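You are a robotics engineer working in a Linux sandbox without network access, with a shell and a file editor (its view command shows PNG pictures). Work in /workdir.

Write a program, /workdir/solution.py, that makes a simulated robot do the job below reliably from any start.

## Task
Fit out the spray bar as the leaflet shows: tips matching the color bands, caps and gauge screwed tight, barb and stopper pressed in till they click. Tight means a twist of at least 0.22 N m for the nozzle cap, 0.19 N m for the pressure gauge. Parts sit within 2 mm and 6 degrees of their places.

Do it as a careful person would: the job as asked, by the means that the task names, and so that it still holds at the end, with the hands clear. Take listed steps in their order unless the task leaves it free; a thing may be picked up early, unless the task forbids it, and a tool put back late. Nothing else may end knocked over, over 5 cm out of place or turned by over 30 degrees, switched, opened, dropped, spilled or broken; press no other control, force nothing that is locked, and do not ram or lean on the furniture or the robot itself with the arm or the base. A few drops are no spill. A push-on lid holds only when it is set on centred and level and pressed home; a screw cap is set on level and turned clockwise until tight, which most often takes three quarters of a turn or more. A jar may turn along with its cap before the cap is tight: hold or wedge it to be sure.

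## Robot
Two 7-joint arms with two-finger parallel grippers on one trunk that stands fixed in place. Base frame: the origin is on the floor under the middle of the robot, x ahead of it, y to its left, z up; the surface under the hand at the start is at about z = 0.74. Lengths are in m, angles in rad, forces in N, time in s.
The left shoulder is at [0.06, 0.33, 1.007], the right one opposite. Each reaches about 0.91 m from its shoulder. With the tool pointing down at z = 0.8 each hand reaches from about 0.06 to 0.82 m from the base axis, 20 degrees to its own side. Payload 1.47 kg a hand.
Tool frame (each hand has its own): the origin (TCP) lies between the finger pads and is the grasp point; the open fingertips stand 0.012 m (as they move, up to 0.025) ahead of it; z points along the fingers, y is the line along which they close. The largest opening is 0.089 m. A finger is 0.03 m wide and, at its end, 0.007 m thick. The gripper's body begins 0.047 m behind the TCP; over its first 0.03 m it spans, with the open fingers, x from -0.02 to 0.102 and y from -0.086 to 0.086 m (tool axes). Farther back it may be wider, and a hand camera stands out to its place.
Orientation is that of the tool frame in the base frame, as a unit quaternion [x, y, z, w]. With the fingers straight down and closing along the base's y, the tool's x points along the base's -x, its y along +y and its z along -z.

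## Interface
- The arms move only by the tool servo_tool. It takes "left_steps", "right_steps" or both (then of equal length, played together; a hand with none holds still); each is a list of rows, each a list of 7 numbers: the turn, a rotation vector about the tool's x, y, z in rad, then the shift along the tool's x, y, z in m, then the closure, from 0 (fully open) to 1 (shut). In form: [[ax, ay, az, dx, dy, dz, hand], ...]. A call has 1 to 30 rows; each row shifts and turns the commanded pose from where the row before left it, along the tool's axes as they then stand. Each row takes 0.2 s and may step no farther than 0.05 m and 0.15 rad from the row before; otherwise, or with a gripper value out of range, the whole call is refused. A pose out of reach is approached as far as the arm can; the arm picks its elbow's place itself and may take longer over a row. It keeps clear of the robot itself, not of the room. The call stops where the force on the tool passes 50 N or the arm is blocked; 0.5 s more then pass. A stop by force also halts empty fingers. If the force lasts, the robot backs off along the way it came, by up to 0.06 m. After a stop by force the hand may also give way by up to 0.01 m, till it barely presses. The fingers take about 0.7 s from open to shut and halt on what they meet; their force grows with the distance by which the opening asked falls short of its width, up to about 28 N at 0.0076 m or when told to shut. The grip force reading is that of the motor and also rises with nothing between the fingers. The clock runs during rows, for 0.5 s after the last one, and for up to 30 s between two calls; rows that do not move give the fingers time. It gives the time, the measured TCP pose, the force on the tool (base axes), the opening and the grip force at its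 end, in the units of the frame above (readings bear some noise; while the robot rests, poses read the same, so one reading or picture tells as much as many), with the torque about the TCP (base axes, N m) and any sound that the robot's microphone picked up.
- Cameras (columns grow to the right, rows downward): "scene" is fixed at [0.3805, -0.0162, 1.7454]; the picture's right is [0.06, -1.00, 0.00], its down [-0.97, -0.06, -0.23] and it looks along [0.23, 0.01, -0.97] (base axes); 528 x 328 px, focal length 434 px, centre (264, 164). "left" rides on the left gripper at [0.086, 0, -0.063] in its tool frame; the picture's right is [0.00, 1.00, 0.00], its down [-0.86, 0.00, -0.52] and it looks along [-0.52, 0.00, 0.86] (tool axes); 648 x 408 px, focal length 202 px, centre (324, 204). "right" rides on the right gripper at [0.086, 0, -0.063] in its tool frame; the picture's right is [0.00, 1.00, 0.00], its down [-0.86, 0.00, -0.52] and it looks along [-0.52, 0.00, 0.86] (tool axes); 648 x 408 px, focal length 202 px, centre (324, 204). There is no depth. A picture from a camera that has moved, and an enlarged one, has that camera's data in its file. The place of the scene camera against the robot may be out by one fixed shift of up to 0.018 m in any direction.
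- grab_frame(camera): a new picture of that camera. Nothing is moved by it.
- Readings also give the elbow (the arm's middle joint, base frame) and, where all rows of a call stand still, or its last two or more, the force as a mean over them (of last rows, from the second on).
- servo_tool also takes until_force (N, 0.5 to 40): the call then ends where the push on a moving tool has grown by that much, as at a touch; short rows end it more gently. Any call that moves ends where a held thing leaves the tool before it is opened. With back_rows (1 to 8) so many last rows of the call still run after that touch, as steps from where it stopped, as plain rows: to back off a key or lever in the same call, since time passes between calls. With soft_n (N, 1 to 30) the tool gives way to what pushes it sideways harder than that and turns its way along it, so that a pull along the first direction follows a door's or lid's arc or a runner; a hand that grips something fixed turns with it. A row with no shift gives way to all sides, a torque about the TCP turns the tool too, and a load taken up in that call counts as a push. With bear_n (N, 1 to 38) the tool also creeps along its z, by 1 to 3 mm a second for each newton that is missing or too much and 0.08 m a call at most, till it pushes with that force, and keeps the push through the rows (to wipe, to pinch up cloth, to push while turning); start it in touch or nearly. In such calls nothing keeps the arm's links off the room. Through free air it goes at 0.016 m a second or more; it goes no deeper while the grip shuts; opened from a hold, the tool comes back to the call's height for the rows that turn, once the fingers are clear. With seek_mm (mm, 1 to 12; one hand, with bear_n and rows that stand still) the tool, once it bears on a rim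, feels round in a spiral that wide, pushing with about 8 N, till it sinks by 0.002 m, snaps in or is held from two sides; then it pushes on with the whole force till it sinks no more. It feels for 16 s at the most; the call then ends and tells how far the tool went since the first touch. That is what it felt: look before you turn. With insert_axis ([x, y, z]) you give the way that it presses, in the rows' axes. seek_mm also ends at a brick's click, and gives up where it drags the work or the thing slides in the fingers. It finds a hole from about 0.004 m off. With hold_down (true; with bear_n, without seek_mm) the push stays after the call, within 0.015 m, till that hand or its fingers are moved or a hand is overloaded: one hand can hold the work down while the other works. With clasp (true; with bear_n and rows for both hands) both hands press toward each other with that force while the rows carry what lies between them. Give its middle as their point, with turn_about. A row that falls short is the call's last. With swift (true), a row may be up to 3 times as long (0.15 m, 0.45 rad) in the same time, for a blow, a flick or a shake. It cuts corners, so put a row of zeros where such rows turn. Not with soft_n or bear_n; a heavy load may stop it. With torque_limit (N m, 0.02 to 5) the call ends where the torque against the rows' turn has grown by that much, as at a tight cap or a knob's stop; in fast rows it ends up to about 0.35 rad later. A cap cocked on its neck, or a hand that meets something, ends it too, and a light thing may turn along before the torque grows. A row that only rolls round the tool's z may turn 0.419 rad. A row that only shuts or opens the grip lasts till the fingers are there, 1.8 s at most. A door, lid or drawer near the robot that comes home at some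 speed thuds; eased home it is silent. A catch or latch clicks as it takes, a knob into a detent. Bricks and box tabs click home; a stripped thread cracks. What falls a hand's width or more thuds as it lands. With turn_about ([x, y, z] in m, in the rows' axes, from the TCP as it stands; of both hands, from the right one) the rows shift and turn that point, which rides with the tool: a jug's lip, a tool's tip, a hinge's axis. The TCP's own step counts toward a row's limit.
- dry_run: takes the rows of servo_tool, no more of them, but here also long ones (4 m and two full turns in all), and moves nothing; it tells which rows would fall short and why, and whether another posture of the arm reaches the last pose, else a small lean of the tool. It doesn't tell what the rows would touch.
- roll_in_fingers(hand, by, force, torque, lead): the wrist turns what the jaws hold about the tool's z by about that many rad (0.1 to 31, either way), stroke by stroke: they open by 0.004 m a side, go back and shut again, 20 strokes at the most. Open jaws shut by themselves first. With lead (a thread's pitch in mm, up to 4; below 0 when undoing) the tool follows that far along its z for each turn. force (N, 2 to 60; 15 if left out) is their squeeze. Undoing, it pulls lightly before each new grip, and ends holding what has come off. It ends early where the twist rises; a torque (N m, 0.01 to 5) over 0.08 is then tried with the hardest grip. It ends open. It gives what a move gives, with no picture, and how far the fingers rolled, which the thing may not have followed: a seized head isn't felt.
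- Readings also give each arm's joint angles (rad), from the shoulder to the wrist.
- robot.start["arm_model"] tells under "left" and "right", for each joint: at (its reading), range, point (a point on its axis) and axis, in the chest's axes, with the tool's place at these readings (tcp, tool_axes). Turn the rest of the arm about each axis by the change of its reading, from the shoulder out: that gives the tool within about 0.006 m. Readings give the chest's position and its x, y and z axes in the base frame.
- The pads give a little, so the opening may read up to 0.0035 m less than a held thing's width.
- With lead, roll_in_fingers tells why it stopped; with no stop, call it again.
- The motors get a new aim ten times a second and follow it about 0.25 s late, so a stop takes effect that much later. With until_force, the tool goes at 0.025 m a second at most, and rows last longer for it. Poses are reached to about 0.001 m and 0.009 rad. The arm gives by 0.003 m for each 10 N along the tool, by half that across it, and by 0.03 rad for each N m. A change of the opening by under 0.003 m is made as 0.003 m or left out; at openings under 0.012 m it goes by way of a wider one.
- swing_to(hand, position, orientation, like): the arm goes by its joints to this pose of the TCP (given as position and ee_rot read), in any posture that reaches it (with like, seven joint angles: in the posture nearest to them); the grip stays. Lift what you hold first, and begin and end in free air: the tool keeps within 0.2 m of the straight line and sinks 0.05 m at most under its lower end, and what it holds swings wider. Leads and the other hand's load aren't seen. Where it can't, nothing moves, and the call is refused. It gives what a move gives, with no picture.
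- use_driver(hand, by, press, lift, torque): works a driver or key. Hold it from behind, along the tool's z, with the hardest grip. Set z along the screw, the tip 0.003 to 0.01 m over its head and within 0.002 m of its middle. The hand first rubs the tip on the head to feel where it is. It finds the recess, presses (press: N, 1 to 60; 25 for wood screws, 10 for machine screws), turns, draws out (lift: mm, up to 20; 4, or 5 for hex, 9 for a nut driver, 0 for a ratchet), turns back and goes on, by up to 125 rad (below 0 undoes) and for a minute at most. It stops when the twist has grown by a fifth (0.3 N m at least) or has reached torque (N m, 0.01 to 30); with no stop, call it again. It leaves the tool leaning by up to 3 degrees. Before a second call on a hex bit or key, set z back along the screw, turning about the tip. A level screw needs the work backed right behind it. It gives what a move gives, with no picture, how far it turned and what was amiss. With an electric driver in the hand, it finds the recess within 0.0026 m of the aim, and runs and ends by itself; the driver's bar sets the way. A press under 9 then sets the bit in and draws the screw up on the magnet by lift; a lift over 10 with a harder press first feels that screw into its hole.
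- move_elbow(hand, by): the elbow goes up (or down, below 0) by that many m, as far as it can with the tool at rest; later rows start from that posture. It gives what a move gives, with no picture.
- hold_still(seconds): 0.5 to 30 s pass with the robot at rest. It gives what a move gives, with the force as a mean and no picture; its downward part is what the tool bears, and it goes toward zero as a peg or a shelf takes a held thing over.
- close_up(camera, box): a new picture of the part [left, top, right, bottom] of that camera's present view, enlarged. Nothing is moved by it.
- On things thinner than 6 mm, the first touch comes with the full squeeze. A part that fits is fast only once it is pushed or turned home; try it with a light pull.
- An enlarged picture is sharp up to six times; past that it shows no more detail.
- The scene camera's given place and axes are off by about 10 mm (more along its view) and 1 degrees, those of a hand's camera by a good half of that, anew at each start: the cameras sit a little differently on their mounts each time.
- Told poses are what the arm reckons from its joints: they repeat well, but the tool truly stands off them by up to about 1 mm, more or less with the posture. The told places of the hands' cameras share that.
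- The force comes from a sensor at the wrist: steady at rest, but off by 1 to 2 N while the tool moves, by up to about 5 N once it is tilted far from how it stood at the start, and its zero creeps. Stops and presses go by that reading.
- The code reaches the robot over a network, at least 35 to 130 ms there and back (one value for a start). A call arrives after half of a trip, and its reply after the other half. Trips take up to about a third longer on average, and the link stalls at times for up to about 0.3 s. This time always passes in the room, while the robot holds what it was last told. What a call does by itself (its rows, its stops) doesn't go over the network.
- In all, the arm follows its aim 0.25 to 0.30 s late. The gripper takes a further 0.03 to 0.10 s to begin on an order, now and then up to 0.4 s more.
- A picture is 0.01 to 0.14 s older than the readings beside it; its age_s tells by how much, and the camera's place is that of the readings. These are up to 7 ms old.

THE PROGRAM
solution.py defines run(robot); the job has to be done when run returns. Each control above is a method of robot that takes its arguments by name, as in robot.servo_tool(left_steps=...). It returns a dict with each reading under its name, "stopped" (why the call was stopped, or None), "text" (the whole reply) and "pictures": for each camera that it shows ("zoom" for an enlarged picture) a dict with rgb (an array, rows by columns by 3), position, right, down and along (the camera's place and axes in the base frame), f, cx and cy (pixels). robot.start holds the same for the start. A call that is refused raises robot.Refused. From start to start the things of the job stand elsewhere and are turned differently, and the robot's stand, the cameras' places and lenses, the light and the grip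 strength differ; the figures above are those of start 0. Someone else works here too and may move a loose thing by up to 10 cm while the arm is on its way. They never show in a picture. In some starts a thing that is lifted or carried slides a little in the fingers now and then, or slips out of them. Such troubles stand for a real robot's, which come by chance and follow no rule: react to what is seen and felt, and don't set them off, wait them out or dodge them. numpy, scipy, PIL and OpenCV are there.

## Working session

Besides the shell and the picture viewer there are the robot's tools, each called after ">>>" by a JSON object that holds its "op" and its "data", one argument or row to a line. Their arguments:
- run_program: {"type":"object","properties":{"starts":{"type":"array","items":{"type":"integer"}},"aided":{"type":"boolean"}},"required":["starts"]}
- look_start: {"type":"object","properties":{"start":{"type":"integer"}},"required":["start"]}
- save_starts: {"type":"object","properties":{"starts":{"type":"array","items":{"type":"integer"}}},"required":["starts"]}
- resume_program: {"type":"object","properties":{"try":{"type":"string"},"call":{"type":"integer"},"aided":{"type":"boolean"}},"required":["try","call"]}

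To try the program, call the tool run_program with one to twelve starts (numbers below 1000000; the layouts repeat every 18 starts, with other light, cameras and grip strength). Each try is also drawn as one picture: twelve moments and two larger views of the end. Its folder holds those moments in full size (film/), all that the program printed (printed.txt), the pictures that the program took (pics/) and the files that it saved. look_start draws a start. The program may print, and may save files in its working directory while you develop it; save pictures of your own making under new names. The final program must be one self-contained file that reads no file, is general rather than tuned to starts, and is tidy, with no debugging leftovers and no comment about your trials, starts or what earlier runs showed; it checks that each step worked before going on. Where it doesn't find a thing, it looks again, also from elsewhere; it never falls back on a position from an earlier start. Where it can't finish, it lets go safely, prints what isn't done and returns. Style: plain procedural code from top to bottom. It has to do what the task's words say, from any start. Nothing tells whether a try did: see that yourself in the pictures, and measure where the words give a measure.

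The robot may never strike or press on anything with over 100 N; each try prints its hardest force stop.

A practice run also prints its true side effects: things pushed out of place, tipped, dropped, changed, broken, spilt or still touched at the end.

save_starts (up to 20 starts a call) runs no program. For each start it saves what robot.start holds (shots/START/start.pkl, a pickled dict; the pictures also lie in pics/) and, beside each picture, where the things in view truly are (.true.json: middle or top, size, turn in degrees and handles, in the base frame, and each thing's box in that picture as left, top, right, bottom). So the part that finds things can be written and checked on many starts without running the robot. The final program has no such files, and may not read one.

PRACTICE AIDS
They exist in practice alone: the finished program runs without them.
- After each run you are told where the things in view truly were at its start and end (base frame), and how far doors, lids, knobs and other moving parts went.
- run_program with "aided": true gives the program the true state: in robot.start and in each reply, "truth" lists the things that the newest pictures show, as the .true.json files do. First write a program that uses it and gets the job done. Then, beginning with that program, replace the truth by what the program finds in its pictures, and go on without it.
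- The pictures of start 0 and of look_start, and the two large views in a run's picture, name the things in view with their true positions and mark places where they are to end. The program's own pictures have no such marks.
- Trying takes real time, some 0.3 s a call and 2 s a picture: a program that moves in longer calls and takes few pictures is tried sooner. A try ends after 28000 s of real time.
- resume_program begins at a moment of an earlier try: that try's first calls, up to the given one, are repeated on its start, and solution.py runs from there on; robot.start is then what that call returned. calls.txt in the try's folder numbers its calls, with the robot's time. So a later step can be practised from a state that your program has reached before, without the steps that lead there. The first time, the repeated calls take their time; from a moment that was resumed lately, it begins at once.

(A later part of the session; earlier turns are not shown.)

```bash
cd /workdir; wc -l dev/src/*.py; cat dev/src/a_base.py
```

```text
  469 dev/src/a_base.py
  505 dev/src/b_vision.py
  287 dev/src/c_plan.py
   76 dev/src/d_look.py
  578 dev/src/e_job.py
   41 dev/src/z_log.py
 1956 total
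"""Fit out the spray bar: strainers, gaskets, tips, caps, gauge, then barb and stopper.

Every part is found and measured with the hand cameras.  The bar may stand beyond the reach of an
upright tool, so the hands work leaning outward, camera on top, and hold the parts at that slant.
A tool pose is a place, a heading (where the camera side points) and a lean; the jaws close level.
Lengths are in metres and angles in radians, except where a name or a comment says mm.
"""
import cv2
import numpy as np
from scipy.ndimage import gaussian_filter1d, map_coordinates, maximum_filter1d
from scipy.optimize import linear_sum_assignment
from scipy.spatial.transform import Rotation

MM = 0.001
DEG = np.pi / 180
UP = np.array([0.0, 0.0, 1.0])
TABLE = 0.74
TRAVEL_Z = 0.91
SIDE = {"left": 1, "right": -1}
OTHER = {"left": "right", "right": "left"}
FULL_OPEN = 0.0888
CAMERA_PLACE = np.array([0.086, 0.0, -0.063])
CAMERA_AXES = np.array([[0.0, -0.856, -0.517], [1.0, 0.0, 0.0], [0.0, -0.517, 0.856]])

arms = {}       # per hand: commanded pose, jaw closure, camera calibration
world = {}      # the robot, its last readings, and what has been seen of the table


class Trouble(Exception):
    """A step did not work out; the text says how."""


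# ---------------------------------------------------------------- geometry

def unit(v):
    return v / np.linalg.norm(v, axis=-1, keepdims=True)


def level(heading):
    return np.array([np.cos(heading), np.sin(heading), 0.0])


def wrap(angle):
    return (angle + np.pi) % (2 * np.pi) - np.pi


def across(a, b):
    """Distance between two places, seen from above."""
    return float(np.hypot(a[0] - b[0], a[1] - b[1]))


def tool_axes(heading, lean):
    x = np.cos(lean) * level(heading) + np.sin(lean) * UP
    z = np.sin(lean) * level(heading) - np.cos(lean) * UP
    return np.column_stack([x, np.cross(z, x), z])


def shoulder(hand):
    return np.array([0.06, 0.33 * SIDE[hand], 1.007])


def outward(hand, place):
    """Heading from the shoulder to a place."""
    way = place - shoulder(hand)
    return float(np.arctan2(way[1], way[0]))


def fingertip(opening):
    """How far the fingertips stand ahead of the TCP; they swing on links of 55 mm."""
    return np.sqrt(0.055 ** 2 - (opening / 2 - 0.009) ** 2) - 0.0299


# ---------------------------------------------------------------- motion

def ask(control, **arguments):
    try:
        reply = getattr(world["robot"], control)(**arguments)
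    except world["robot"].Refused as refusal:
        raise Trouble("%s was refused: %s" % (control, refusal)) from refusal
    if "left_position" in reply:
        world["readings"] = reply
        world["heard"] += reply.get("heard") or ""
    return reply


def reading(hand, name):
    return np.array(world["readings"][hand + "_" + name])


def tool_pose(hand):
    return reading(hand, "position"), Rotation.from_quat(reading(hand, "ee_rot")).as_matrix()


def opening(hand):
    return float(reading(hand, "gripper_width"))


def take_stock(hand):
    """Take the measured pose as the one that the tool is aimed at."""
    arm = arms[hand]
    arm["place"], arm["axes"] = tool_pose(hand)
    x, y, z = arm["axes"].T
    heading = arm["aim"][1] + wrap(np.arctan2(y[0], -y[1]) - arm["aim"][1])
    arm["aim"] = arm["place"], heading, float(np.arctan2(x[2], -z[2]))


def leg(start, end, stride=0.035, turn=0.12):
    """Poses along a straight way between two poses, eased at both ends."""
    span = max(np.linalg.norm(end[0] - start[0]) / stride, np.hypot(end[1] - start[1], end[2] - start[2]) / turn)
    count = max(1, int(np.ceil(span)))
    pace = np.ones(count) if count < 2 else np.r_[0.5, np.ones(count - 1), 0.5]
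    return [tuple(a + share * (b - a) for a, b in zip(start, end)) for share in np.cumsum(pace) / pace.sum()]


def aim(hand):
    return arms[hand]["aim"]


def rows_for(hand, poses):
    place, axes = arms[hand]["place"], arms[hand]["axes"]
    rows = []
    for next_place, heading, lean in poses:
        next_axes = tool_axes(heading, lean)
        turn = Rotation.from_matrix(axes.T @ next_axes).as_rotvec()
        rows.append(np.r_[turn, axes.T @ (next_place - place), arms[hand]["closure"]].tolist())
        place, axes = next_place, next_axes
    return rows


def follow(hand, poses, free=True, **options):
    """Play the poses; returns why the robot stopped short, or None.

    Rows are steps from the robot's own aim, which is not told.  While the tool is free, each
    measured pose improves the estimate of it.
    """
    arm = arms[hand]
    for first in range(0, len(poses), 30):
        batch = poses[first:first + 30]
        reply = ask("servo_tool", **{hand + "_steps": rows_for(hand, batch)}, **options)
        place, axes = batch[-1][0], tool_axes(*batch[-1][1:])
        trust = free * min(1.0, 0.4 + len(batch) / 25)
        measured, measured_axes = tool_pose(hand)
        turn = Rotation.from_matrix(axes.T @ measured_axes).as_rotvec()
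        arm.update(aim=batch[-1], place=place + trust * (measured - place),
                   axes=axes @ Rotation.from_rotvec(0.4 * free * turn).as_matrix())
        if reply["stopped"]:
            take_stock(hand)
            return reply["stopped"]
    return None


def off_pose(hand):
    """Whether the tool stands clearly off its aim."""
    place, axes = tool_pose(hand)
    turn = Rotation.from_matrix(axes.T @ tool_axes(*aim(hand)[1:])).magnitude()
    return np.linalg.norm(place - aim(hand)[0]) > 5 * MM or turn > 2 * DEG


def wrist_places(hand, places, axes):
    """Where the wrist's middle is for these tool poses."""
    along = axes[..., 2]
    flange = places - 0.247 * along
    back = shoulder(hand) - flange
    return flange + 0.076 * unit(back - along * (back * along).sum(-1, keepdims=True))


def stretch(hand, places, axes):
    """Distance from shoulder to wrist; the arm is straight at 0.649."""
    return np.linalg.norm(wrist_places(hand, places, axes) - shoulder(hand), axis=-1)


def within_reach(hand, pose):
    """The pose, drawn toward the shoulder as far as need be."""
    place, heading, lean = pose
    while stretch(hand, place, tool_axes(heading, lean)) > 0.638:
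        place = place - 0.003 * level(outward(hand, place))
    return place, heading, lean


def unwound(hand, pose):
    """The same pose with its heading counted so that the wrist is twisted least."""
    straight = outward(hand, pose[0])
    return pose[0], straight + wrap(pose[1] - straight), pose[2]


def raised(pose, by):
    return pose[0] + UP * by, pose[1], pose[2]


def orbit(pose, centre, by):
    """The pose turned about an upright line."""
    return centre + Rotation.from_rotvec(UP * by).apply(pose[0] - centre), pose[1] + by, pose[2]


def twisted(hand):
    """Whether the arm has wound itself out of its plain posture."""
    joints = reading(hand, "joint angles")
    return (np.abs(joints[[2, 4]]) > 1.3).any() or joints[5] < -0.2 or abs(reading(hand, "elbow")[1]) > 0.45


def in_steps(hand, poses):
    """The way from the present aim through some poses, in steps that the arm can take."""
    return [step for a, b in zip([aim(hand)] + poses, poses)
            for step in (leg(a, b, 0.025) if np.linalg.norm(a[0] - b[0]) > 0.04 or np.ptp([a[1:], b[1:]], 0).max() > 0.1 else [b])]


def in_reach(hand, poses, further):
    """Whether the arm, going on from its present posture, gets through the poses and then the further ones."""
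    steps = in_steps(hand, poses)
    steps = steps[::-int(np.ceil(len(steps) / (30 - len(further))))][::-1]
    reply = ask("dry_run", **{hand + "_steps": rows_for(hand, steps + list(further))})
    if "every row is in reach" not in reply["text"]:
        note("DRY", len(steps), len(further), reply["text"][:150], reading(hand, "joint angles"))
    return "every row is in reach" in reply["text"]


def go_along(hand, poses):
    """Move through poses in free air; returns whether the tool has reached the last."""
    stopped = follow(hand, in_steps(hand, poses))
    if stopped:
        raise Trouble("the %s arm stopped on its way: %s" % (hand, stopped))
    arrived = not off_pose(hand)
    if not arrived:
        note("SHORT", (tool_pose(hand)[0] - aim(hand)[0]) / MM, reading(hand, "joint angles"))
        take_stock(hand)
    return arrived


def high_way(hand, end):
    """Poses straight up and then across, above everything."""
    top = raised(aim(hand), max(0, TRAVEL_Z - aim(hand)[0][2]))
    return [top] + [within_reach(hand, step) for step in leg(top, end, 0.03, 0.095)[:-1]] + [end]


def gate(hand, pose):
    """A pose near the given one that is high and open enough for the arm to swing by its joints."""
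    place, heading, lean = pose
    x, y, _ = shoulder(hand) + level(outward(hand, place)) * np.clip(across(place, shoulder(hand)), 0.42, 0.54)
    return within_reach(hand, (np.array([x, np.clip(y, -0.38, 0.38), max(1.0, place[2])]), heading, np.clip(lean, 0, 30 * DEG)))


def swing(hand, pose):
    """Swing the arm into its plain posture, elbow up, at that pose; returns whether it found a way."""
    place, heading, lean = pose
    bearing = outward(hand, place)
    plain = [-SIDE[hand] * bearing, 0.1, 0.0, 1.8, 0.0, 1.0, SIDE[hand] * (heading - bearing)]
    try:
        ask("swing_to", hand=hand, position=place.tolist(), like=plain,
            orientation=Rotation.from_matrix(tool_axes(heading, lean)).as_quat().tolist())
    except Trouble as refusal:
        note("REFUSED", str(refusal)[:40], reading(hand, "joint angles"))
        return False
    arms[hand]["aim"] = pose
    take_stock(hand)
    return True


def swing_toward(hand, pose):
    """Rise and swing over to the neighbourhood of a pose; a badly wound arm goes by way of other poses."""
    for lean in (aim(hand)[2], 30 * DEG, 0.0):
        go_along(hand, high_way(hand, gate(hand, (*aim(hand)[:2], lean))))
        if swing(hand, gate(hand, pose)):
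            return
        for x, y, z in ((0.58, 0.3, 1.03), (0.58, 0.05, 1.03), (0.45, 0.2, 1.12), (0.62, 0.2, 1.12)):
            if swing(hand, (np.array([x, y * SIDE[hand], z]), 0.0, 10 * DEG)):
                swing(hand, gate(hand, pose))
                return


def travel(hand, pose, further=()):
    """Go to a pose or to the place over it, in a posture from which the further poses are in reach as well."""
    end = unwound(hand, raised(pose, max(0, TRAVEL_Z - pose[0][2])))
    for attempt in range(3):
        if attempt or twisted(hand) or across(aim(hand)[0], end[0]) > 0.2 or not in_reach(hand, high_way(hand, end), further):
            swing_toward(hand, end)
        if go_along(hand, high_way(hand, end)):
            return
    raise Trouble("the %s arm does not reach its pose" % hand)


def creep(hand, place, force=5.0, slow=4 * MM):
    """Move straight to a place, the last bit slowly, and stop at a touch; returns whether one came."""
    start, (_, heading, lean) = arms[hand]["place"], aim(hand)
    length = np.linalg.norm(place - start) + 1e-9
    way, fast = (place - start) / length, max(0, length - slow)
    marks = np.r_[np.linspace(0, fast, int(np.ceil(fast / (5 * MM))) + 1)[1:],
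                  np.linspace(fast, length, int(np.ceil((length - fast) / MM)) + 1)[1:]]
    stopped = follow(hand, [(start + way * mark, heading, lean) for mark in marks], free=force < 6, until_force=force)
    if stopped and "force" not in stopped:
        raise Trouble("the %s arm stopped on its way: %s" % (hand, stopped))
    if stopped:
        reached = start + way * ((tool_pose(hand)[0] - start) @ way)
        arms[hand].update(place=reached, axes=tool_axes(heading, lean), aim=(reached, heading, lean))
    return bool(stopped)


def lower_to(hand, height, force=5.0, slow=4 * MM):
    return creep(hand, np.r_[aim(hand)[0][:2], height], force, slow)


def press(hand, force, seconds, **options):
    """Press straight down with that force and ease off again; returns the height reached under the load."""
    heading, lean = aim(hand)[1:]
    heights = []
    for push, time, ways in ((force, seconds, options), (2.0, 0.8 + force / 30, {"soft_n": 3.0})):
        rows = [[0.0] * 6 + [arms[hand]["closure"]]] * round(time / 0.2)
        before = world["readings"]["clock"]
        reply = ask("servo_tool", **{hand + "_steps": rows}, bear_n=push, insert_axis=(-tool_pose(hand)[1][2]).tolist(), **ways)
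        heights.append(tool_pose(hand)[0][2])
        note("bear", push, ways, round(reply["clock"] - before, 1), (tool_pose(hand)[0] - aim(hand)[0]) / MM, reading(hand, "wrist_force"), opening(hand) / MM, reply.get("heard") or "", (reply["stopped"] or "")[:90])
    take_stock(hand)
    arms[hand]["aim"] = aim(hand)[0], heading, lean
    return heights[0]


def glide(hand, *poses, stride=0.01):
    """Move through some poses in free air."""
    stopped = follow(hand, [step for a, b in zip((aim(hand),) + poses, poses) for step in leg(a, b, stride)])
    if stopped:
        raise Trouble("the %s arm stopped on its way: %s" % (hand, stopped))


def settle(hand, pose, within=0.4 * MM, tries=4):
    """Go to a pose close by, and nudge the tool till it reads that near it."""
    place, heading, lean = pose
    for attempt in range(tries):
        nudge = 0.25 * DEG * np.array([np.cos(2.4 * attempt), np.sin(2.4 * attempt)]) * (attempt > 0)
        glide(hand, (place, heading + nudge[0], lean + nudge[1]))
        miss = place - tool_pose(hand)[0]
        if np.hypot(*miss[:2]) < within * (1 + attempt / tries) and abs(miss[2]) < 2.5 * within:
            return
    if off_pose(hand):
        raise Trouble("the %s arm does not reach its pose" % hand)


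def set_jaws(hand, gap):
    """Open or shut the jaws to that gap; returns the opening reached."""
    arms[hand]["closure"] = float(np.clip(1 - gap / FULL_OPEN, 0, 1))
    ask("servo_tool", **{hand + "_steps": [[0.0] * 6 + [arms[hand]["closure"]]]})
    return opening(hand)


def park(hand):
    travel(hand, (np.array([0.42, 0.50 * SIDE[hand], 1.0]), 20 * DEG * SIDE[hand], 10 * DEG))


# ---------------------------------------------------------------- pictures

def take_view(hand, box):
    """An enlarged picture from a hand camera, with the camera's calibrated pose."""
    picture = ask("close_up", camera=hand, box=[int(round(side)) for side in box])["pictures"]["zoom"]
    place, axes = tool_pose(hand)
    arm = arms[hand]
    return {"rgb": picture["rgb"].astype(np.float32), "f": picture["f"],
            "centre": np.array([picture["cx"], picture["cy"]]), "hand": hand,
            "eye": place + axes @ arm["eye"], "axes": axes @ arm["eye_axes"],
            "tool": (place, axes), "opening": opening(hand)}


def project(view, points):
    local = (points - view["eye"]) @ view["axes"]
    return view["centre"] + view["f"] * local[..., :2] / local[..., 2:]


def on_plane(view, pixels, height):
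    """Where the sight lines through these pixels meet a level plane."""
    flat = (np.asarray(pixels, float) - view["centre"]) / view["f"]
    rays = np.concatenate([flat, np.ones_like(flat[..., :1])], -1) @ view["axes"].T
    return view["eye"] + rays * (height - view["eye"][2]) / np.minimum(rays[..., 2:], -1e-3)


def view_of(hand, point, zoom):
    """A picture enlarged around a point of the room."""
    place, axes = tool_pose(hand)
    lens = arms[hand]["lens"]
    local = ((point - place) @ axes - arms[hand]["eye"]) @ arms[hand]["eye_axes"]
    half = lens["size"] / 2 / zoom
    middle = np.clip(lens["centre"] + lens["f"] * local[:2] / local[2], half, lens["size"] - half)
    return take_view(hand, np.r_[middle - half, middle + half])


def sample(image, pixels):
    return map_coordinates(image, [pixels[..., 1] - 0.5, pixels[..., 0] - 0.5], order=1, mode="nearest")


def in_picture(view, pixels, border):
    return ((pixels > border) & (pixels < np.array(view["rgb"].shape[1::-1]) - border)).all(-1)


def find_edges(image, pixels, normals, reach):
    """Along each normal, the offset and the steepness of the image's steepest fall."""
    offsets = np.arange(-reach - 3, reach + 3.01, 0.5)
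    profiles = sample(image, pixels[:, None] + offsets[:, None] * normals[:, None])
    fall = -2 * gaussian_filter1d(profiles, 2.0, axis=1, order=1)[:, 5:-5]
    best = fall[:, 1:-1].argmax(1) + 1
    before, peak, after = (fall[np.arange(len(best)), best + k] for k in (-1, 0, 1))
    fine = np.clip(0.5 * (before - after) / np.minimum(before - 2 * peak + after, -1e-9), -1, 1)
    return offsets[5:-5][best] + 0.5 * fine, peak * ((peak >= before) & (peak >= after))


def edge_equations(view, image, points, normals, pivot, reach, least):
    """How a shift and a turn about the pivot move an outline toward the picture's edges.

    Returns one row of six factors (pixels per metre and per radian) and one miss in pixels for
    each outline point that has an edge within reach.
    """
    pixels = project(view, points)
    misses, steepness = find_edges(image, pixels, normals, reach)
    local = (points - view["eye"]) @ view["axes"]
    pull = np.column_stack([normals, -(normals * local[:, :2]).sum(1) / local[:, 2]])
    pull = (pull * view["f"] / local[:, 2:]) @ view["axes"].T
    good = (steepness > least) & in_picture(view, pixels, 4)
    return np.column_stack([pull, np.cross(points - pivot, pull)])[good], misses[good]


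def robust_step(rows, misses, prior_rows, prior_misses, scale):
    """Least squares that lets stray edges go; the prior rows come in units of their spread."""
    step = np.zeros(rows.shape[1])
    for spread in (4 * scale, 2 * scale, scale, scale, scale):
        weights = 1 / (1 + ((misses - rows @ step) / spread) ** 2)
        step = np.linalg.solve((rows.T * weights) @ rows + prior_rows.T @ prior_rows,
                               (rows.T * weights) @ misses + prior_rows.T @ prior_misses)
    return step


# ---------------------------------------------------------------- camera calibration

def finger_outline(view):
    """Points on the finger edges that a hand's camera sees, and their normals in the picture."""
    face, tip = view["opening"] / 2, fingertip(view["opening"])
    lines = []
    for side in (-1, 1):
        lines += [((x, side * face, tip - 0.75 * MM), (1, 0, 0), (0, -side, 0))
                  for x in np.linspace(-10, 10, 14) * MM]
        lines += [((-14.7 * MM, side * face, tip - back), (0, 0, 1), (0, -side, 0))
                  for back in np.linspace(5, 32, 18) * MM]
        lines += [((14.8 * MM, side * (face + out), tip - 0.9 * MM), (0, 1, 0), (0, 0, 1))
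                  for out in np.linspace(2.5, 5.2, 6) * MM]
        lines += [((15.7 * MM, side * (face + 6.8 * MM), tip - back), (0, 0, 1), (0, side, 0))
                  for back in np.linspace(5, 18, 12) * MM if face > 30 * MM]
    points, tangents, outwards = (np.array(column, float) for column in zip(*lines))
    pixels = project(view, points)
    along = project(view, points + 0.1 * MM * tangents) - pixels
    normals = unit(np.column_stack([along[:, 1], -along[:, 0]]))
    side = np.sign(((project(view, points + 0.1 * MM * outwards) - pixels) * normals).sum(1))
    return points, normals * side[:, None]


def calibrate(hand):
    """Find how the camera sits on the hand from its view of the hand's own fingers."""
    views = []
    for gap, boxes in ((0.02, [(243, 204, 405, 306)]), (FULL_OPEN, [(170, 220, 332, 322), (316, 220, 478, 322)])):
        set_jaws(hand, gap)
        views += [take_view(hand, box) for box in boxes]
    eye, axes = CAMERA_PLACE, unit(CAMERA_AXES.T).T
    pivot = np.array([0.0, 0.0, 0.015])
    for reach in (70, 50, 30, 16, 8, 4, 3, 3):
        found = []
        for view in views:
            view = dict(view, eye=eye, axes=axes)
            darkness = -view["rgb"][..., 2] / np.percentile(view["rgb"][..., 2], 75)
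            found.append(edge_equations(view, darkness, *finger_outline(view), pivot, reach, 0.06))
        rows, misses = (np.concatenate(column) for column in zip(*found))
        steady = np.diag([1 / 0.01] * 3 + [1 / (0.1 * DEG if reach > 20 else 2 * DEG)] * 3) * max(1, reach / 4)
        step = robust_step(rows, misses, steady, np.zeros(6), max(0.4, reach / 12))
        back = Rotation.from_rotvec(-step[3:]).as_matrix()
        eye, axes = pivot + back @ (eye - pivot - step[:3]), back @ axes
    arms[hand].update(eye=eye, eye_axes=axes, table=np.median(chroma(views[0]["rgb"][:80]), (0, 1)))
    return np.sum(np.abs(misses) < 1.5) > 100
```

```bash
cd /workdir; cat dev/src/b_vision.py
```

```text
# ---------------------------------------------------------------- shapes and colours

RING = np.array([level(turn) for turn in np.linspace(0, 2 * np.pi, 36, endpoint=False)])


def drum(bottom, top, radius, top_radius=None):
    """Corner points of a round piece; sizes in mm."""
    return np.r_[RING * radius + UP * bottom, RING * (top_radius or radius) + UP * top] * MM


def block(xs, ys, zs):
    """Corner points of a box; limits in mm."""
    return np.array([(x, y, z) for x in xs for y in ys for z in zs]) * MM


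# Limits on (log red/green, log blue/green, log brightness), each taken against the table's:
# three weights, the least sum, and the sum's margin in a plain case.
COLOURS = {
    "yellow": [(0, -1, 0, 0.21, 0.35), (-1, -1, 0, 0.09, 0.15), (1, 0, 0, -0.12, 0.15)],
    "wood": [(0, -1, 0, 0.3, 0.25), (1, 0, 0, 0.12, 0.12)],
    "orange": [(1, 0.3, 0, 0.33, 0.2), (0, -1, 0, 0.27, 0.2), (1, 1, 0, -0.12, 0.15)],
    "red": [(1, 0, 0, 0.45, 0.45), (0, 1, 0, -0.33, 0.12), (1, -2, 0, 0.3, 0.3)],
    "green": [(-1, -1, 0, 0.45, 0.45), (-1, 0, 0, 0.1, 0.2)],
    "blue": [(-1, 1, 0, 0.28, 0.28), (0, 1, 0, 0.1, 0.15)],
    "purple": [(1, 1, 0, 0.4, 0.4), (0, 1, 0, 0.15, 0.15), (1, 0, 0, 0.1, 0.15)],
    "black": [(0.7, -0.7, -1, 0.28, 0.25), (1, 0, 0, -0.04, 0.06), (-1, 0, 0, -0.4, 0.1), (0, 1, 0, -0.35, 0.1)],
    "metal": [(1, -1, 0, 0.06, 0.25)],
    "paper": [(0, 0.4, 1, 0.05, 0.2), (0, 1, 0, -0.45, 0.1), (1, -1, 0, 0.12, 0.08)],
    "white": [(1.2, -1.2, 1, 0.28, 0.3), (0, 1, 0, -0.5, 0.1), (1, -1, 0, 0.08, 0.08), (-1, 0, 0, -0.45, 0.1)],
}

# Per kind: its colour, the pieces in that colour, its other pieces, and the tilts at which it rests,
# the usual one first.  Heights count from the end that goes in first.
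TIP = [drum(0, 4, 9.2), drum(4, 18, 6.5), drum(18, 20, 6.5, 4.5)]
KINDS = {
    "strainer": ("yellow", [drum(23.8, 26.5, 9.15), drum(0, 2.45, 4.6, 6.2)], [drum(2.45, 23.8, 6.15)], (0, 83, 180)),
    "gasket": ("orange", [drum(0, 4, 9.15)], [], (0, 36)),
    "green tip": ("green", TIP, [], (0, 101, 180)),
    "yellow tip": ("yellow", TIP, [], (0, 101, 180)),
    "blue tip": ("blue", TIP, [], (0, 101, 180)),
    "red tip": ("red", TIP, [], (0, 101, 180)),
    "cap": ("black", [drum(0, 17, 16.6)], [], (0, 90)),
    "gauge": ("white", [drum(43, 44.5, 24.3), drum(21.5, 22, 24)], [drum(22.5, 44, 24.9), drum(12, 22.5, 7.9), drum(0, 12, 5.8)], (0, 90, 50, 180)),
    "barb": ("white", [drum(0.4, 34, 7.9), drum(14, 26, 13)] + [drum(low, low + 8, 9.2, 7.6) for low in (34, 42, 50)], [], (97, 0)),
    "stopper": ("purple", [drum(0, 12.5, 5.9), drum(12.5, 26.5, 11.8), drum(26.5, 28, 11.8, 10.3)], [], (90, 65, 0, 180)),
    "peg rack": ("wood", [block((-16, 16), (-97.5, 97.5), (0, 6))], [], (0,)),
    "strainer rack": ("wood", [block((-16.5, 16.5), (-100, 100), (0, 12))], [], (0,)),
    "fitting rack": ("wood", [block((-20, 20), (-82.5, 82.5), (0, 15))], [], (0,)),
    "nozzle": ("bore", [drum(-1, -1, 9.55)], [], ()),
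    "inlet": ("bore", [drum(-1.2, -1.2, 8.2)], [], ()),
    "gauge port": ("bore", [drum(-1.2, -1.2, 6.85)], [], ()),
    "flush port": ("bore", [drum(-1.2, -1.2, 6.2)], [], ()),
}
HOLES = {"gasket": drum(0, 4, 4.7)}
LOOSE, RACKS = tuple(KINDS)[:10], tuple(KINDS)[10:13]
PEG_PLACES = (-0.075, -0.025, 0.025, 0.075)
PEG = [drum(6, 15, 7), drum(15, 19, 4)]
BANDS = ("green", "yellow", "blue", "red")

# The bar's ports: kind, place along the bar and height of the rim over the table, in mm.
PORTS = [("inlet", 220, 61), ("gauge port", 150, 61), ("nozzle", 75, 80), ("nozzle", 0, 80), ("nozzle", -75, 80),
         ("nozzle", -150, 80), ("flush port", -215, 61)]
STANDS = (-112.5, 112.5)
BAR = ([block((-13, 13), (-246, 246), (13, 33)), block((-9, 9), (-246, 246), (33, 39))]
       + [block((-44, 44), (y - 11, y + 11), (0, 9)) for y in STANDS]
       + [block((-19, 19), (y - 9, y + 9), (9, 49)) for y in STANDS]
       + [drum(9, 13, 6) + np.array([x, y, 0]) * MM for x in (-32, 32) for y in STANDS]
       + [block((-17, 17), (y - 17, y + 17), (9, 43)) for _, y, _ in PORTS]
       + [drum(43, rim, 13.3) + np.array([0, y, 0]) * MM for _, y, rim in PORTS])


def placed(thing, pieces):
    return [thing["foot"] + piece @ thing["axes"].T for piece in pieces]


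def solid(thing):
    return placed(thing, KINDS[thing["kind"]][1] + KINDS[thing["kind"]][2])


def radius_of(kind):
    return max(piece[:, 0].max() for piece in KINDS[kind][1] + KINDS[kind][2])


def middle(thing):
    points = np.concatenate(solid(thing))
    heights = (points - thing["foot"]) @ thing["axes"][:, 2]
    return thing["foot"] + thing["axes"][:, 2] * (heights.min() + heights.max()) / 2


def resting(kind, tilt, heading, floor):
    """A thing of that kind over the origin, tilted toward the heading and touching the floor."""
    thing = {"kind": kind, "foot": np.zeros(3), "axes": Rotation.from_euler("yz", [tilt, heading]).as_matrix()}
    thing["foot"] = UP * (floor - np.concatenate(solid(thing))[:, 2].min())
    return thing


def gripper_pieces(gap):
    """The gripper's boxes in the tool frame; the two finger plates come first."""
    face, tip = gap / 2 / MM, fingertip(gap) / MM
    fingers = [((-15.5, 15.5), (0, 7), (-42, -0.5)), ((-9, 9), (7, 12.5), (-42, -6)), ((-16, 16), (0, 20), (-75, -40)),
               ((-8, 8), (15, 38), (-80, -48)), ((-8, 8), (15, min(58, 88 - face)), (-90, -60))]
    return ([block(xs, side * (face + np.array(ys)), tip + np.array(zs)) for xs, ys, zs in fingers for side in (-1, 1)]
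            + [block((-20, 22), (-52, 52), (-77, -47)), block((-29, 29), (-52, 52), (-100, -77)),
               block((-38, 38), (-52, 52), (-160, -100)), block((-58, -33), (-16, 16), (-118, -83)),
               block((22, 112), (-16, 16), (-100, -57)), block((-50, 50), (-50, 50), (-300, -160))])


def chroma(rgb):
    logs = np.log(rgb + 6)
    return np.stack([logs[..., 0] - logs[..., 1], logs[..., 2] - logs[..., 1]], -1)


def tones(view):
    """Hue and brightness of each pixel against the table's."""
    if "tones" not in view:
        glare = (view["rgb"][..., :2].min(2) > 252) * np.clip((240 - view["rgb"][..., 2]) / 20, 0, 1)
        rgb = cv2.GaussianBlur(view["rgb"] + glare[..., None] * np.float32([64, 64, 0]), (0, 0), 0.6)
        hue, light = chroma(rgb), np.log(rgb + 6).mean(2)
        table = arms[view["hand"]]["table"]
        for width in (0.12, 0.06):
            bare = (np.abs(hue - table).max(2) < width) & (light > 3.7)
            table = np.median(hue[bare], 0) if bare.mean() > 0.03 else table
        usual = np.median(light[bare]) if bare.any() else np.median(light)
        bare = (bare & (np.abs(light - usual) < 0.35)).astype(np.float32)
        lit, share = (cv2.blur(cv2.blur(image, (91, 91)), (91, 91)) for image in (bare * (light - usual), bare))
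        view["tones"] = np.dstack([hue - table, light - usual - lit / (share + 0.05)]).astype(np.float32)
    return view["tones"]


def likeness(view, colour):
    """How well each pixel matches a colour: about 1 where it does, below 0 where it doesn't."""
    if colour not in view:
        limits = np.array(COLOURS[colour], np.float32)
        view[colour] = ((tones(view) @ limits[:, :3].T - limits[:, 3]) / limits[:, 4]).min(2)
    return view[colour]


def contrast(view, colour):
    """An image in which things of that colour stand out with true edges."""
    if (colour,) not in view:
        view[colour,] = tones(view) @ np.float32(COLOURS[colour][0][:3]) / COLOURS[colour][0][4]
    return view[colour,]


def covered(view, pieces):
    """The pixels that these pieces take up."""
    mask = np.zeros(view["rgb"].shape[:2], np.uint8)
    for piece in pieces:
        if ((piece - view["eye"]) @ view["axes"][:, 2]).min() > 0.01:
            cv2.fillConvexPoly(mask, cv2.convexHull(project(view, piece).astype(np.int32)), 1)
    return mask > 0


def own_fingers(view):
    if "fingers" not in view:
        place, axes = view["tool"]
        mask = covered(view, placed({"foot": place, "axes": axes}, gripper_pieces(view["opening"])[:10]))
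        view["fingers"] = cv2.dilate(mask.astype(np.uint8), np.ones((7, 7), np.uint8)) > 0
    return view["fingers"]


def pixels_per_mm(view, point):
    return view["f"] * MM / ((point - view["eye"]) @ view["axes"][:, 2])


# ---------------------------------------------------------------- fitting shapes to pictures

def outline(view, pieces, plain=()):
    """Points on the outline of some convex pieces, and the outline's normals in the picture.

    The plain pieces have no outline of their own; they only hide what lies behind them.
    """
    hulls, points, normals, owners = [], [], [], []
    for number, piece in enumerate(list(pieces) + list(plain)):
        corners = cv2.convexHull(project(view, piece).astype(np.float32), returnPoints=False)[:, 0]
        loop = piece[np.r_[corners, corners[0]]]
        flat = project(view, loop)
        sides = np.diff(flat, axis=0)
        facing = unit(np.column_stack([sides[:, 1], -sides[:, 0]]) + 1e-12)
        way = np.r_[0, np.cumsum(np.linalg.norm(sides, axis=1))]
        stops = np.arange(0.5, way[-1], max(1.0, way[-1] / 150, pixels_per_mm(view, piece[0])))
        hulls.append((facing, (facing * flat[:-1]).sum(1), np.linalg.norm(piece.mean(0) - view["eye"])))
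        points.append(np.column_stack([np.interp(stops, way, column) for column in loop.T]))
        normals.append(facing[np.searchsorted(way, stops) - 1])
        owners.append(np.full(len(stops), number))
    points, normals, owners = np.concatenate(points), np.concatenate(normals), np.concatenate(owners)
    beside, depths = project(view, points) + normals, np.array([hull[2] for hull in hulls])[owners]
    free = (owners < len(pieces)) & in_picture(view, beside, 3) & (sample(own_fingers(view), beside) == 0)
    for number, (facing, limits, depth) in enumerate(hulls):
        if number < len(pieces):
            free &= (owners == number) | ((beside @ facing.T - limits).max(1) > 0)
        else:
            free &= (depths < depth) | (((beside - 4 * normals) @ facing.T - limits).max(1) > 0)
    return points[free], normals[free]


def on_its_side(thing):
    return abs(thing["axes"][2, 2]) < 0.75


def aspect(view, thing):
    """The colour by which a thing is told, the pieces that show in it, and those that only hide them.

    A gauge shows its dial or its back; its polished case mirrors the table unless it lies on its side.
    """
    colour, (shown, plain) = KINDS[thing["kind"]][0], (placed(thing, pieces) for pieces in KINDS[thing["kind"]][1:3])
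    if thing["kind"] != "gauge":
        return colour, shown, plain
    if on_its_side(thing):
        return "metal", plain, []
    return colour, [min(shown, key=lambda face: np.linalg.norm(face.mean(0) - view["eye"]))], plain


def outline_of(view, thing):
    """A thing's outline, with that of any hole through it."""
    points, normals = outline(view, *aspect(view, thing)[1:])
    rims = placed(thing, np.split(HOLES[thing["kind"]], 2)) if thing["kind"] in HOLES else []
    for rim, other in zip(rims, rims[::-1]):
        pixels, beyond = project(view, rim), project(view, other)
        shown = np.array([inside(pixel, beyond) > 0 for pixel in pixels]) & (sample(own_fingers(view), pixels) == 0)
        points, normals = np.r_[points, rim[shown]], np.r_[normals, unit(pixels.mean(0) - pixels[shown])]
    return points, normals


def fit(view, thing, freedom, reaches):
    """Move a thing till its outline lies on the picture's edges, and note from 0 to 1 how well it does.

    Each row of freedom is a shift and a turn by which the thing may well be off; reaches are in mm.
    """
    colour = aspect(view, thing)[0]
    image, thing, freedom = contrast(view, colour), dict(thing), np.array(freedom)
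    total, stiff = np.zeros(len(freedom)), 3 * np.eye(len(freedom))
    on_its_mesh = thing["kind"] == "strainer" and on_its_side(thing)
    for reach in reaches:
        pivot = np.concatenate(aspect(view, thing)[1]).mean(0)
        scale = pixels_per_mm(view, pivot)
        edges = outline(view, solid(thing)) if on_its_mesh else outline_of(view, thing)
        rows, misses = edge_equations(view, image, *edges, pivot, max(1.5, reach * scale), 0.05)
        step = robust_step(rows @ freedom.T, misses, stiff, -stiff @ total, max(0.5, reach * scale / 5))
        total += step
        move = step @ freedom
        turn = Rotation.from_rotvec(move[3:]).as_matrix()
        thing.update(foot=pivot + move[:3] + turn @ (thing["foot"] - pivot), axes=turn @ thing["axes"])
    points, normals = outline_of(view, thing)
    if len(points) < 12:
        return dict(thing, match=0.0)
    pixels = project(view, points)
    misses, steepness = find_edges(image, pixels, normals, max(2.0, 1.5 * scale))
    filled = sample(likeness(view, colour), pixels - max(1.5, scale) * normals) > 0
    return dict(thing, match=float(np.mean(filled * (steepness > 0.06) / (1 + (misses / max(1.0, 0.7 * scale)) ** 2))))


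def shift(way, size):
    return np.r_[np.array(way) * size, 0, 0, 0]


def twist(way, size):
    return np.r_[0, 0, 0, np.array(way) * size]


ON_A_FLOOR = [shift((1, 0, 0), 0.02), shift((0, 1, 0), 0.02), twist(UP, 0.7)]


def pegs():
    return [{"foot": rack["foot"] + rack["axes"][:, 1] * along, "axes": rack["axes"]}
            for rack in world["racks"] if rack["kind"] == "peg rack" for along in PEG_PLACES]


def floor_at(place):
    """Height of the table or rack under a place."""
    for rack in world["racks"]:
        size = KINDS[rack["kind"]][1][0].max(0)
        if (np.abs((place - rack["foot"]) @ rack["axes"])[:2] < size[:2]).all():
            return TABLE + size[2]
    return TABLE


def ways_to_rest(view, kind, pixel, heading):
    """The poses in which a thing of that kind could show at this pixel, the usual ones first."""
    spot = on_plane(view, pixel, TABLE + 0.012)
    floor = TABLE if kind in RACKS else floor_at(spot)
    if kind == "gasket":
        peg = min(pegs(), key=lambda peg: across(peg["foot"], spot), default=None)
        away = across(peg["foot"], spot) if peg else 1.0
        poses = [(0, 0, TABLE + 0.015)] * (away < 0.007) + [(0, 0, floor)] * (away > 0.0135)
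        if 0.007 <= away < 0.0165:
            poses.append((36 * DEG, np.arctan2(*(spot - peg["foot"])[1::-1]), floor))
        groups = [poses]
    elif kind in RACKS:
        groups = [[(0, heading + np.pi / 2, floor)]]
    else:
        turns = 2 if kind == "barb" else 8
        groups = [[(tilt * DEG, heading + 2 * np.pi * turn / turns, floor) for turn in range(turns if tilt % 180 else 1)]
                  for tilt in KINDS[kind][3]]
    for group in groups:
        things = [resting(kind, *pose) for pose in group]
        for thing in things:
            thing["foot"] = thing["foot"] + spot * (1, 1, 0)
            centre = aspect(view, thing)[1][0].mean(0) if KINDS[kind][2] else middle(thing)
            thing["foot"] = thing["foot"] + on_plane(view, pixel, centre[2]) - centre
        yield things


def blobs(view, mask, least, most):
    """Middle pixel and heading of the long side for each patch whose area, in square mm, is in range."""
    count, labels, stats, centres = cv2.connectedComponentsWithStats(mask.astype(np.uint8))
    for label in range(1, count):
        spot = on_plane(view, centres[label], TABLE)
        area = stats[label, cv2.CC_STAT_AREA] / pixels_per_mm(view, spot) ** 2
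        if least < area < most and 0.27 < spot[0] < 0.98 and abs(spot[1]) < 0.62:
            ground = on_plane(view, np.argwhere(labels == label)[::3, ::-1], TABLE)[:, :2]
            long_side = np.linalg.eigh(np.cov(ground.T))[1][:, 1]
            yield centres[label] + 0.5, np.arctan2(long_side[1], long_side[0])


def cores(view, mask, radius):
    """What stays of a mask's patches, their holes filled, when that many mm are pared off."""
    filled = np.zeros(mask.shape, np.uint8)
    cv2.drawContours(filled, cv2.findContours(mask.astype(np.uint8), cv2.RETR_EXTERNAL, cv2.CHAIN_APPROX_SIMPLE)[0], -1, 1, -1)
    scale = pixels_per_mm(view, on_plane(view, np.array(mask.shape[::-1]) / 2, TABLE))
    return cv2.distanceTransform(filled, cv2.DIST_L2, 5) > radius * scale


def find(view, kind, hidden):
    """The poses in which things of a kind would explain what the view shows outside the hidden pixels."""
    colour, pieces = KINDS[kind][:2]
    mask = (likeness(view, colour) > 0) & ~hidden
    if kind in RACKS:
        spots = list(blobs(view, cores(view, mask, 3), 3000, 10000))
    else:
        pare = {"cap": 11, "gauge": 8, "barb": 3, "gasket": 0, "strainer": 1}.get(kind, 2)
        spots = list(blobs(view, cores(view, mask, pare), 15, 2500 if colour in ("white", "black") else 900))
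    found = []
    for pixel, heading in spots:
        for rank, things in enumerate(ways_to_rest(view, kind, pixel, heading)):
            tries = [fit(view, thing, ON_A_FLOOR, (7, 4, 2, 1.2)) for thing in things]
            for thing in sorted(tries, key=lambda thing: -thing["match"])[:2]:
                if thing["match"] > 0.3 and in_picture(view, project(view, np.concatenate(placed(thing, pieces))), 2).all():
                    sight = unit(view["eye"] - thing["foot"])[2] * pixels_per_mm(view, thing["foot"]) ** 0.25
                    found.append(dict(thing, rank=rank, worth=thing["match"] * sight, view=view, pixel=pixel))
            if any(thing["match"] > 0.8 for thing in tries):
                break
    return found


def inside(point, points):
    """How far a point lies inside the hull of some points in the plane."""
    return cv2.pointPolygonTest(cv2.convexHull(points.astype(np.float32)), (point[0], point[1]), True)


def overlap(thing, other):
    """Whether a thing's middle lies on or right beside another thing, seen from above."""
    return inside(middle(thing), np.concatenate(solid(other))[:, :2]) > -0.65 * radius_of(thing["kind"])


def best_of(things):
    """The things whose place on the table and in the picture no better seen one takes."""
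    kept = []
    for thing in sorted(things, key=lambda thing: -thing["worth"]):
        view, pixel = thing.pop("view"), thing.pop("pixel")
        if not any(overlap(thing, other) or inside(pixel, project(view, np.concatenate(solid(other)))) > 0 for other in kept):
            kept.append(thing)
    return kept


# ---------------------------------------------------------------- what stands on the table

GRID = np.stack(np.meshgrid(np.arange(0.3, 1.0, 0.002), np.arange(-0.62, 0.62, 0.002), [0.0], indexing="ij"), -1)[:, :, 0]


def from_above(view, image, height):
    """An image laid out on the grid, and the cells that the view holds."""
    pixels = project(view, GRID + UP * height)
    return sample(image, pixels), in_picture(view, pixels, 2)


def leaflet_pixels(view):
    """The pixels of any wide sheet of paper."""
    paper = cv2.morphologyEx((likeness(view, "paper") > 0).astype(np.uint8), cv2.MORPH_CLOSE, np.ones((5, 5), np.uint8))
    mask = np.zeros(paper.shape, np.uint8)
    for contour in cv2.findContours(paper, cv2.RETR_EXTERNAL, cv2.CHAIN_APPROX_SIMPLE)[0]:
        ground = on_plane(view, contour[:, 0], TABLE)
        if cv2.contourArea(ground[:, :2].astype(np.float32)) > 0.006 and ground[:, 0].mean() > 0.75 > 1.3 * abs(ground[:, 1].mean()):
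            cv2.fillConvexPoly(mask, cv2.convexHull(contour), 1)
    return mask > 0


def find_leaflet(views):
    """Slabs that step back and up over the leaning leaflet."""
    hides, shows = np.zeros((2,) + GRID.shape[:2], bool)
    for view in views:
        paper, seen = from_above(view, leaflet_pixels(view).astype(np.float32), TABLE)
        hides |= seen & (paper > 0.5)
        shows |= seen & (paper < 0.5) & (from_above(view, np.abs(tones(view)[..., :2]).max(2), TABLE)[0] < 0.07)
    cells = GRID[cv2.morphologyEx((hides & ~shows).astype(np.uint8), cv2.MORPH_OPEN, np.ones((3, 3), np.uint8)) > 0]
    if not len(cells):
        return []
    rim = cells[cv2.convexHull(cells[:, :2].astype(np.float32), returnPoints=False)[:, 0]]
    return [np.r_[rim + (0.014 * step, 0, TABLE + 0.045 * step), rim + (0.014 * step, 0, TABLE + 0.045 * (step + 1))]
            for step in range(7)]


def find_racks(views):
    """The wooden racks; the one for the gaskets has pegs where the other has dark holes."""
    racks = []
    for view in views:
        for rack in [rack for kind in RACKS for rack in find(view, kind, leaflet_pixels(view))]:
            spots = [drum(10, 10, 4) + np.array([0, along, 0]) for along in PEG_PLACES]
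            top, holes = (np.median(tones(view)[covered(view, placed(rack, pieces)), 2]) for pieces in (KINDS[rack["kind"]][1], spots))
            holed = holes < top - 0.55
            racks.append(rack if rack["kind"] == "fitting rack" else dict(rack, kind="strainer rack" if holed else "peg rack"))
    racks = best_of(racks)
    return [rack for number, rack in enumerate(racks) if rack["kind"] not in [other["kind"] for other in racks[:number]]]


def band_colours(views, bar):
    """How much of each band colour shows around the neck of each nozzle."""
    shares = np.zeros((4, len(BANDS)))
    for view in views:
        for row, (_, along, _) in enumerate(PORTS[2:6]):
            neck = covered(view, placed(bar, [drum(43, 55, 17) + np.array([0, along, 0]) * MM]))
            shares[row] += [(likeness(view, colour)[neck] > 0).sum() for colour in BANDS]
    return shares


def fit_bar(views, bar):
    """The bar shifted to where its bores show darkest within their rims, with that score."""
    shifts = np.array([(x, y, 0) for x in range(-18, 19, 2) for y in range(-8, 9, 2)]) * MM
    scores = np.zeros(len(shifts))
    for view in views:
        for kind, along, rim in PORTS:
            centre = bar["foot"] + (bar["axes"][:, 1] * along + UP * rim) * MM
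            if in_picture(view, project(view, centre), 30):
                for sign, radius in ((1, 11.5), (-1, radius_of(kind) / MM - 2)):
                    pixels = project(view, centre + shifts[:, None] + RING[::2] * radius * MM)
                    scores += sign * np.clip(sample(tones(view)[..., 2], pixels), -0.8, 0).mean(1)
    return dict(bar, foot=bar["foot"] + shifts[scores.argmax()], score=scores.max())


def find_stands(views):
    """The bar's middle and turn, by the red feet of its two stands; None if they don't show."""
    layers = [from_above(view, ((likeness(view, "red") > 0) & ~leaflet_pixels(view)).astype(np.float32), TABLE + 0.008)
              for view in views]
    red = sum(layer * seen for layer, seen in layers) / np.maximum(1, sum(seen for _, seen in layers))
    offsets = np.moveaxis(np.mgrid[-70:71, -70:71] * 2.0, 0, -1)
    tries = []
    for turn in np.arange(-90, 90, 3) * DEG:
        x, y = np.abs(offsets @ level(turn)[:2]), np.abs(np.abs(offsets @ level(turn + np.pi / 2)[:2]) - STANDS[1])
        feet, around = (20 < x) & (x < 44) & (y < 11), (20 < x) & (x < 52) & (y < 19)
        score = cv2.filter2D(red.astype(np.float32), -1, (1.5 * feet - 0.5 * around) / feet.sum(), borderType=cv2.BORDER_CONSTANT)
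        tries.append((score.max(), turn, GRID[np.unravel_index(score.argmax(), score.shape)] + UP * TABLE))
    score, turn, foot = max(tries, key=lambda entry: entry[0])
    return (foot, turn) if score > 0.2 else None


def find_ports(views, foot, turn):
    """The bar the right way round, and its ports with the colours of their bands; None if these don't show."""
    ends = [max((fit_bar(views, {"foot": foot, "axes": Rotation.from_euler("z", turn + half + off * DEG).as_matrix()})
                 for off in np.arange(-4, 4.1, 0.5)), key=lambda bar: bar["score"]) for half in (0, np.pi)]
    for bar in sorted(ends, key=lambda bar: -bar["score"]):
        shares = band_colours(views, bar)
        rows, colours = linear_sum_assignment(np.sqrt(shares), maximize=True)
        if shares[rows, colours].min() > 25:
            bands = [None, None] + [BANDS[colour] for colour in colours] + [None]
            return bar, [{"kind": kind, "band": band, "axes": bar["axes"], "holds": [],
                          "foot": bar["foot"] + (bar["axes"][:, 1] * along + UP * rim) * MM}
                         for band, (kind, along, rim) in zip(bands, PORTS)]
    return None


def fitted_pieces():
    """The bar with all that has been fitted to it."""
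    return placed(world["bar"], BAR) + [piece for port in world["ports"] for part in port["holds"] for piece in solid(part)]


def out_of_sight(view):
    """The pixels in which no loose part can show."""
    if "hidden" not in view:
        hidden = own_fingers(view) | leaflet_pixels(view) | covered(view, world["leaflet"][:1] + fitted_pieces())
        view["hidden"] = cv2.dilate(hidden.astype(np.uint8), np.ones((3, 3), np.uint8)) > 0
    return view["hidden"]


def in_plain_sight(view, part):
    pixels = project(view, np.concatenate(solid(part)))
    return in_picture(view, pixels, 8).all() and sample(out_of_sight(view), pixels).mean() < 0.25


def find_parts(views):
    """The loose parts that some views show; each is judged by all the views that have it in plain sight."""
    nearby = [shift((1, 0, 0), 0.002), shift((0, 1, 0), 0.002), twist(UP, 0.05)]
    parts = []
    for view in views:
        wood = cv2.dilate(covered(view, [solid(rack)[0] for rack in world["racks"]]).astype(np.uint8), np.ones((5, 5), np.uint8)) > 0
        wood &= tones(view)[..., 1] < -0.25
        for kind in LOOSE:
            for part in find(view, kind, out_of_sight(view) | (wood & (KINDS[kind][0] in ("yellow", "white")))):
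                matches = [fit(other, part, nearby, (2.5, 1.2))["match"] for other in views
                           if other is not view and in_plain_sight(other, part)]
                agreed = (part["match"] + sum(matches) + 0.2) / (len(matches) + 1.4) - 0.08 * part["rank"] ** 0.5
                if agreed > 0.33:
                    parts.append(dict(part, agreed=agreed, worth=agreed + 0.1 * part["worth"] + 6 * radius_of(kind)))
    return best_of(parts)
```

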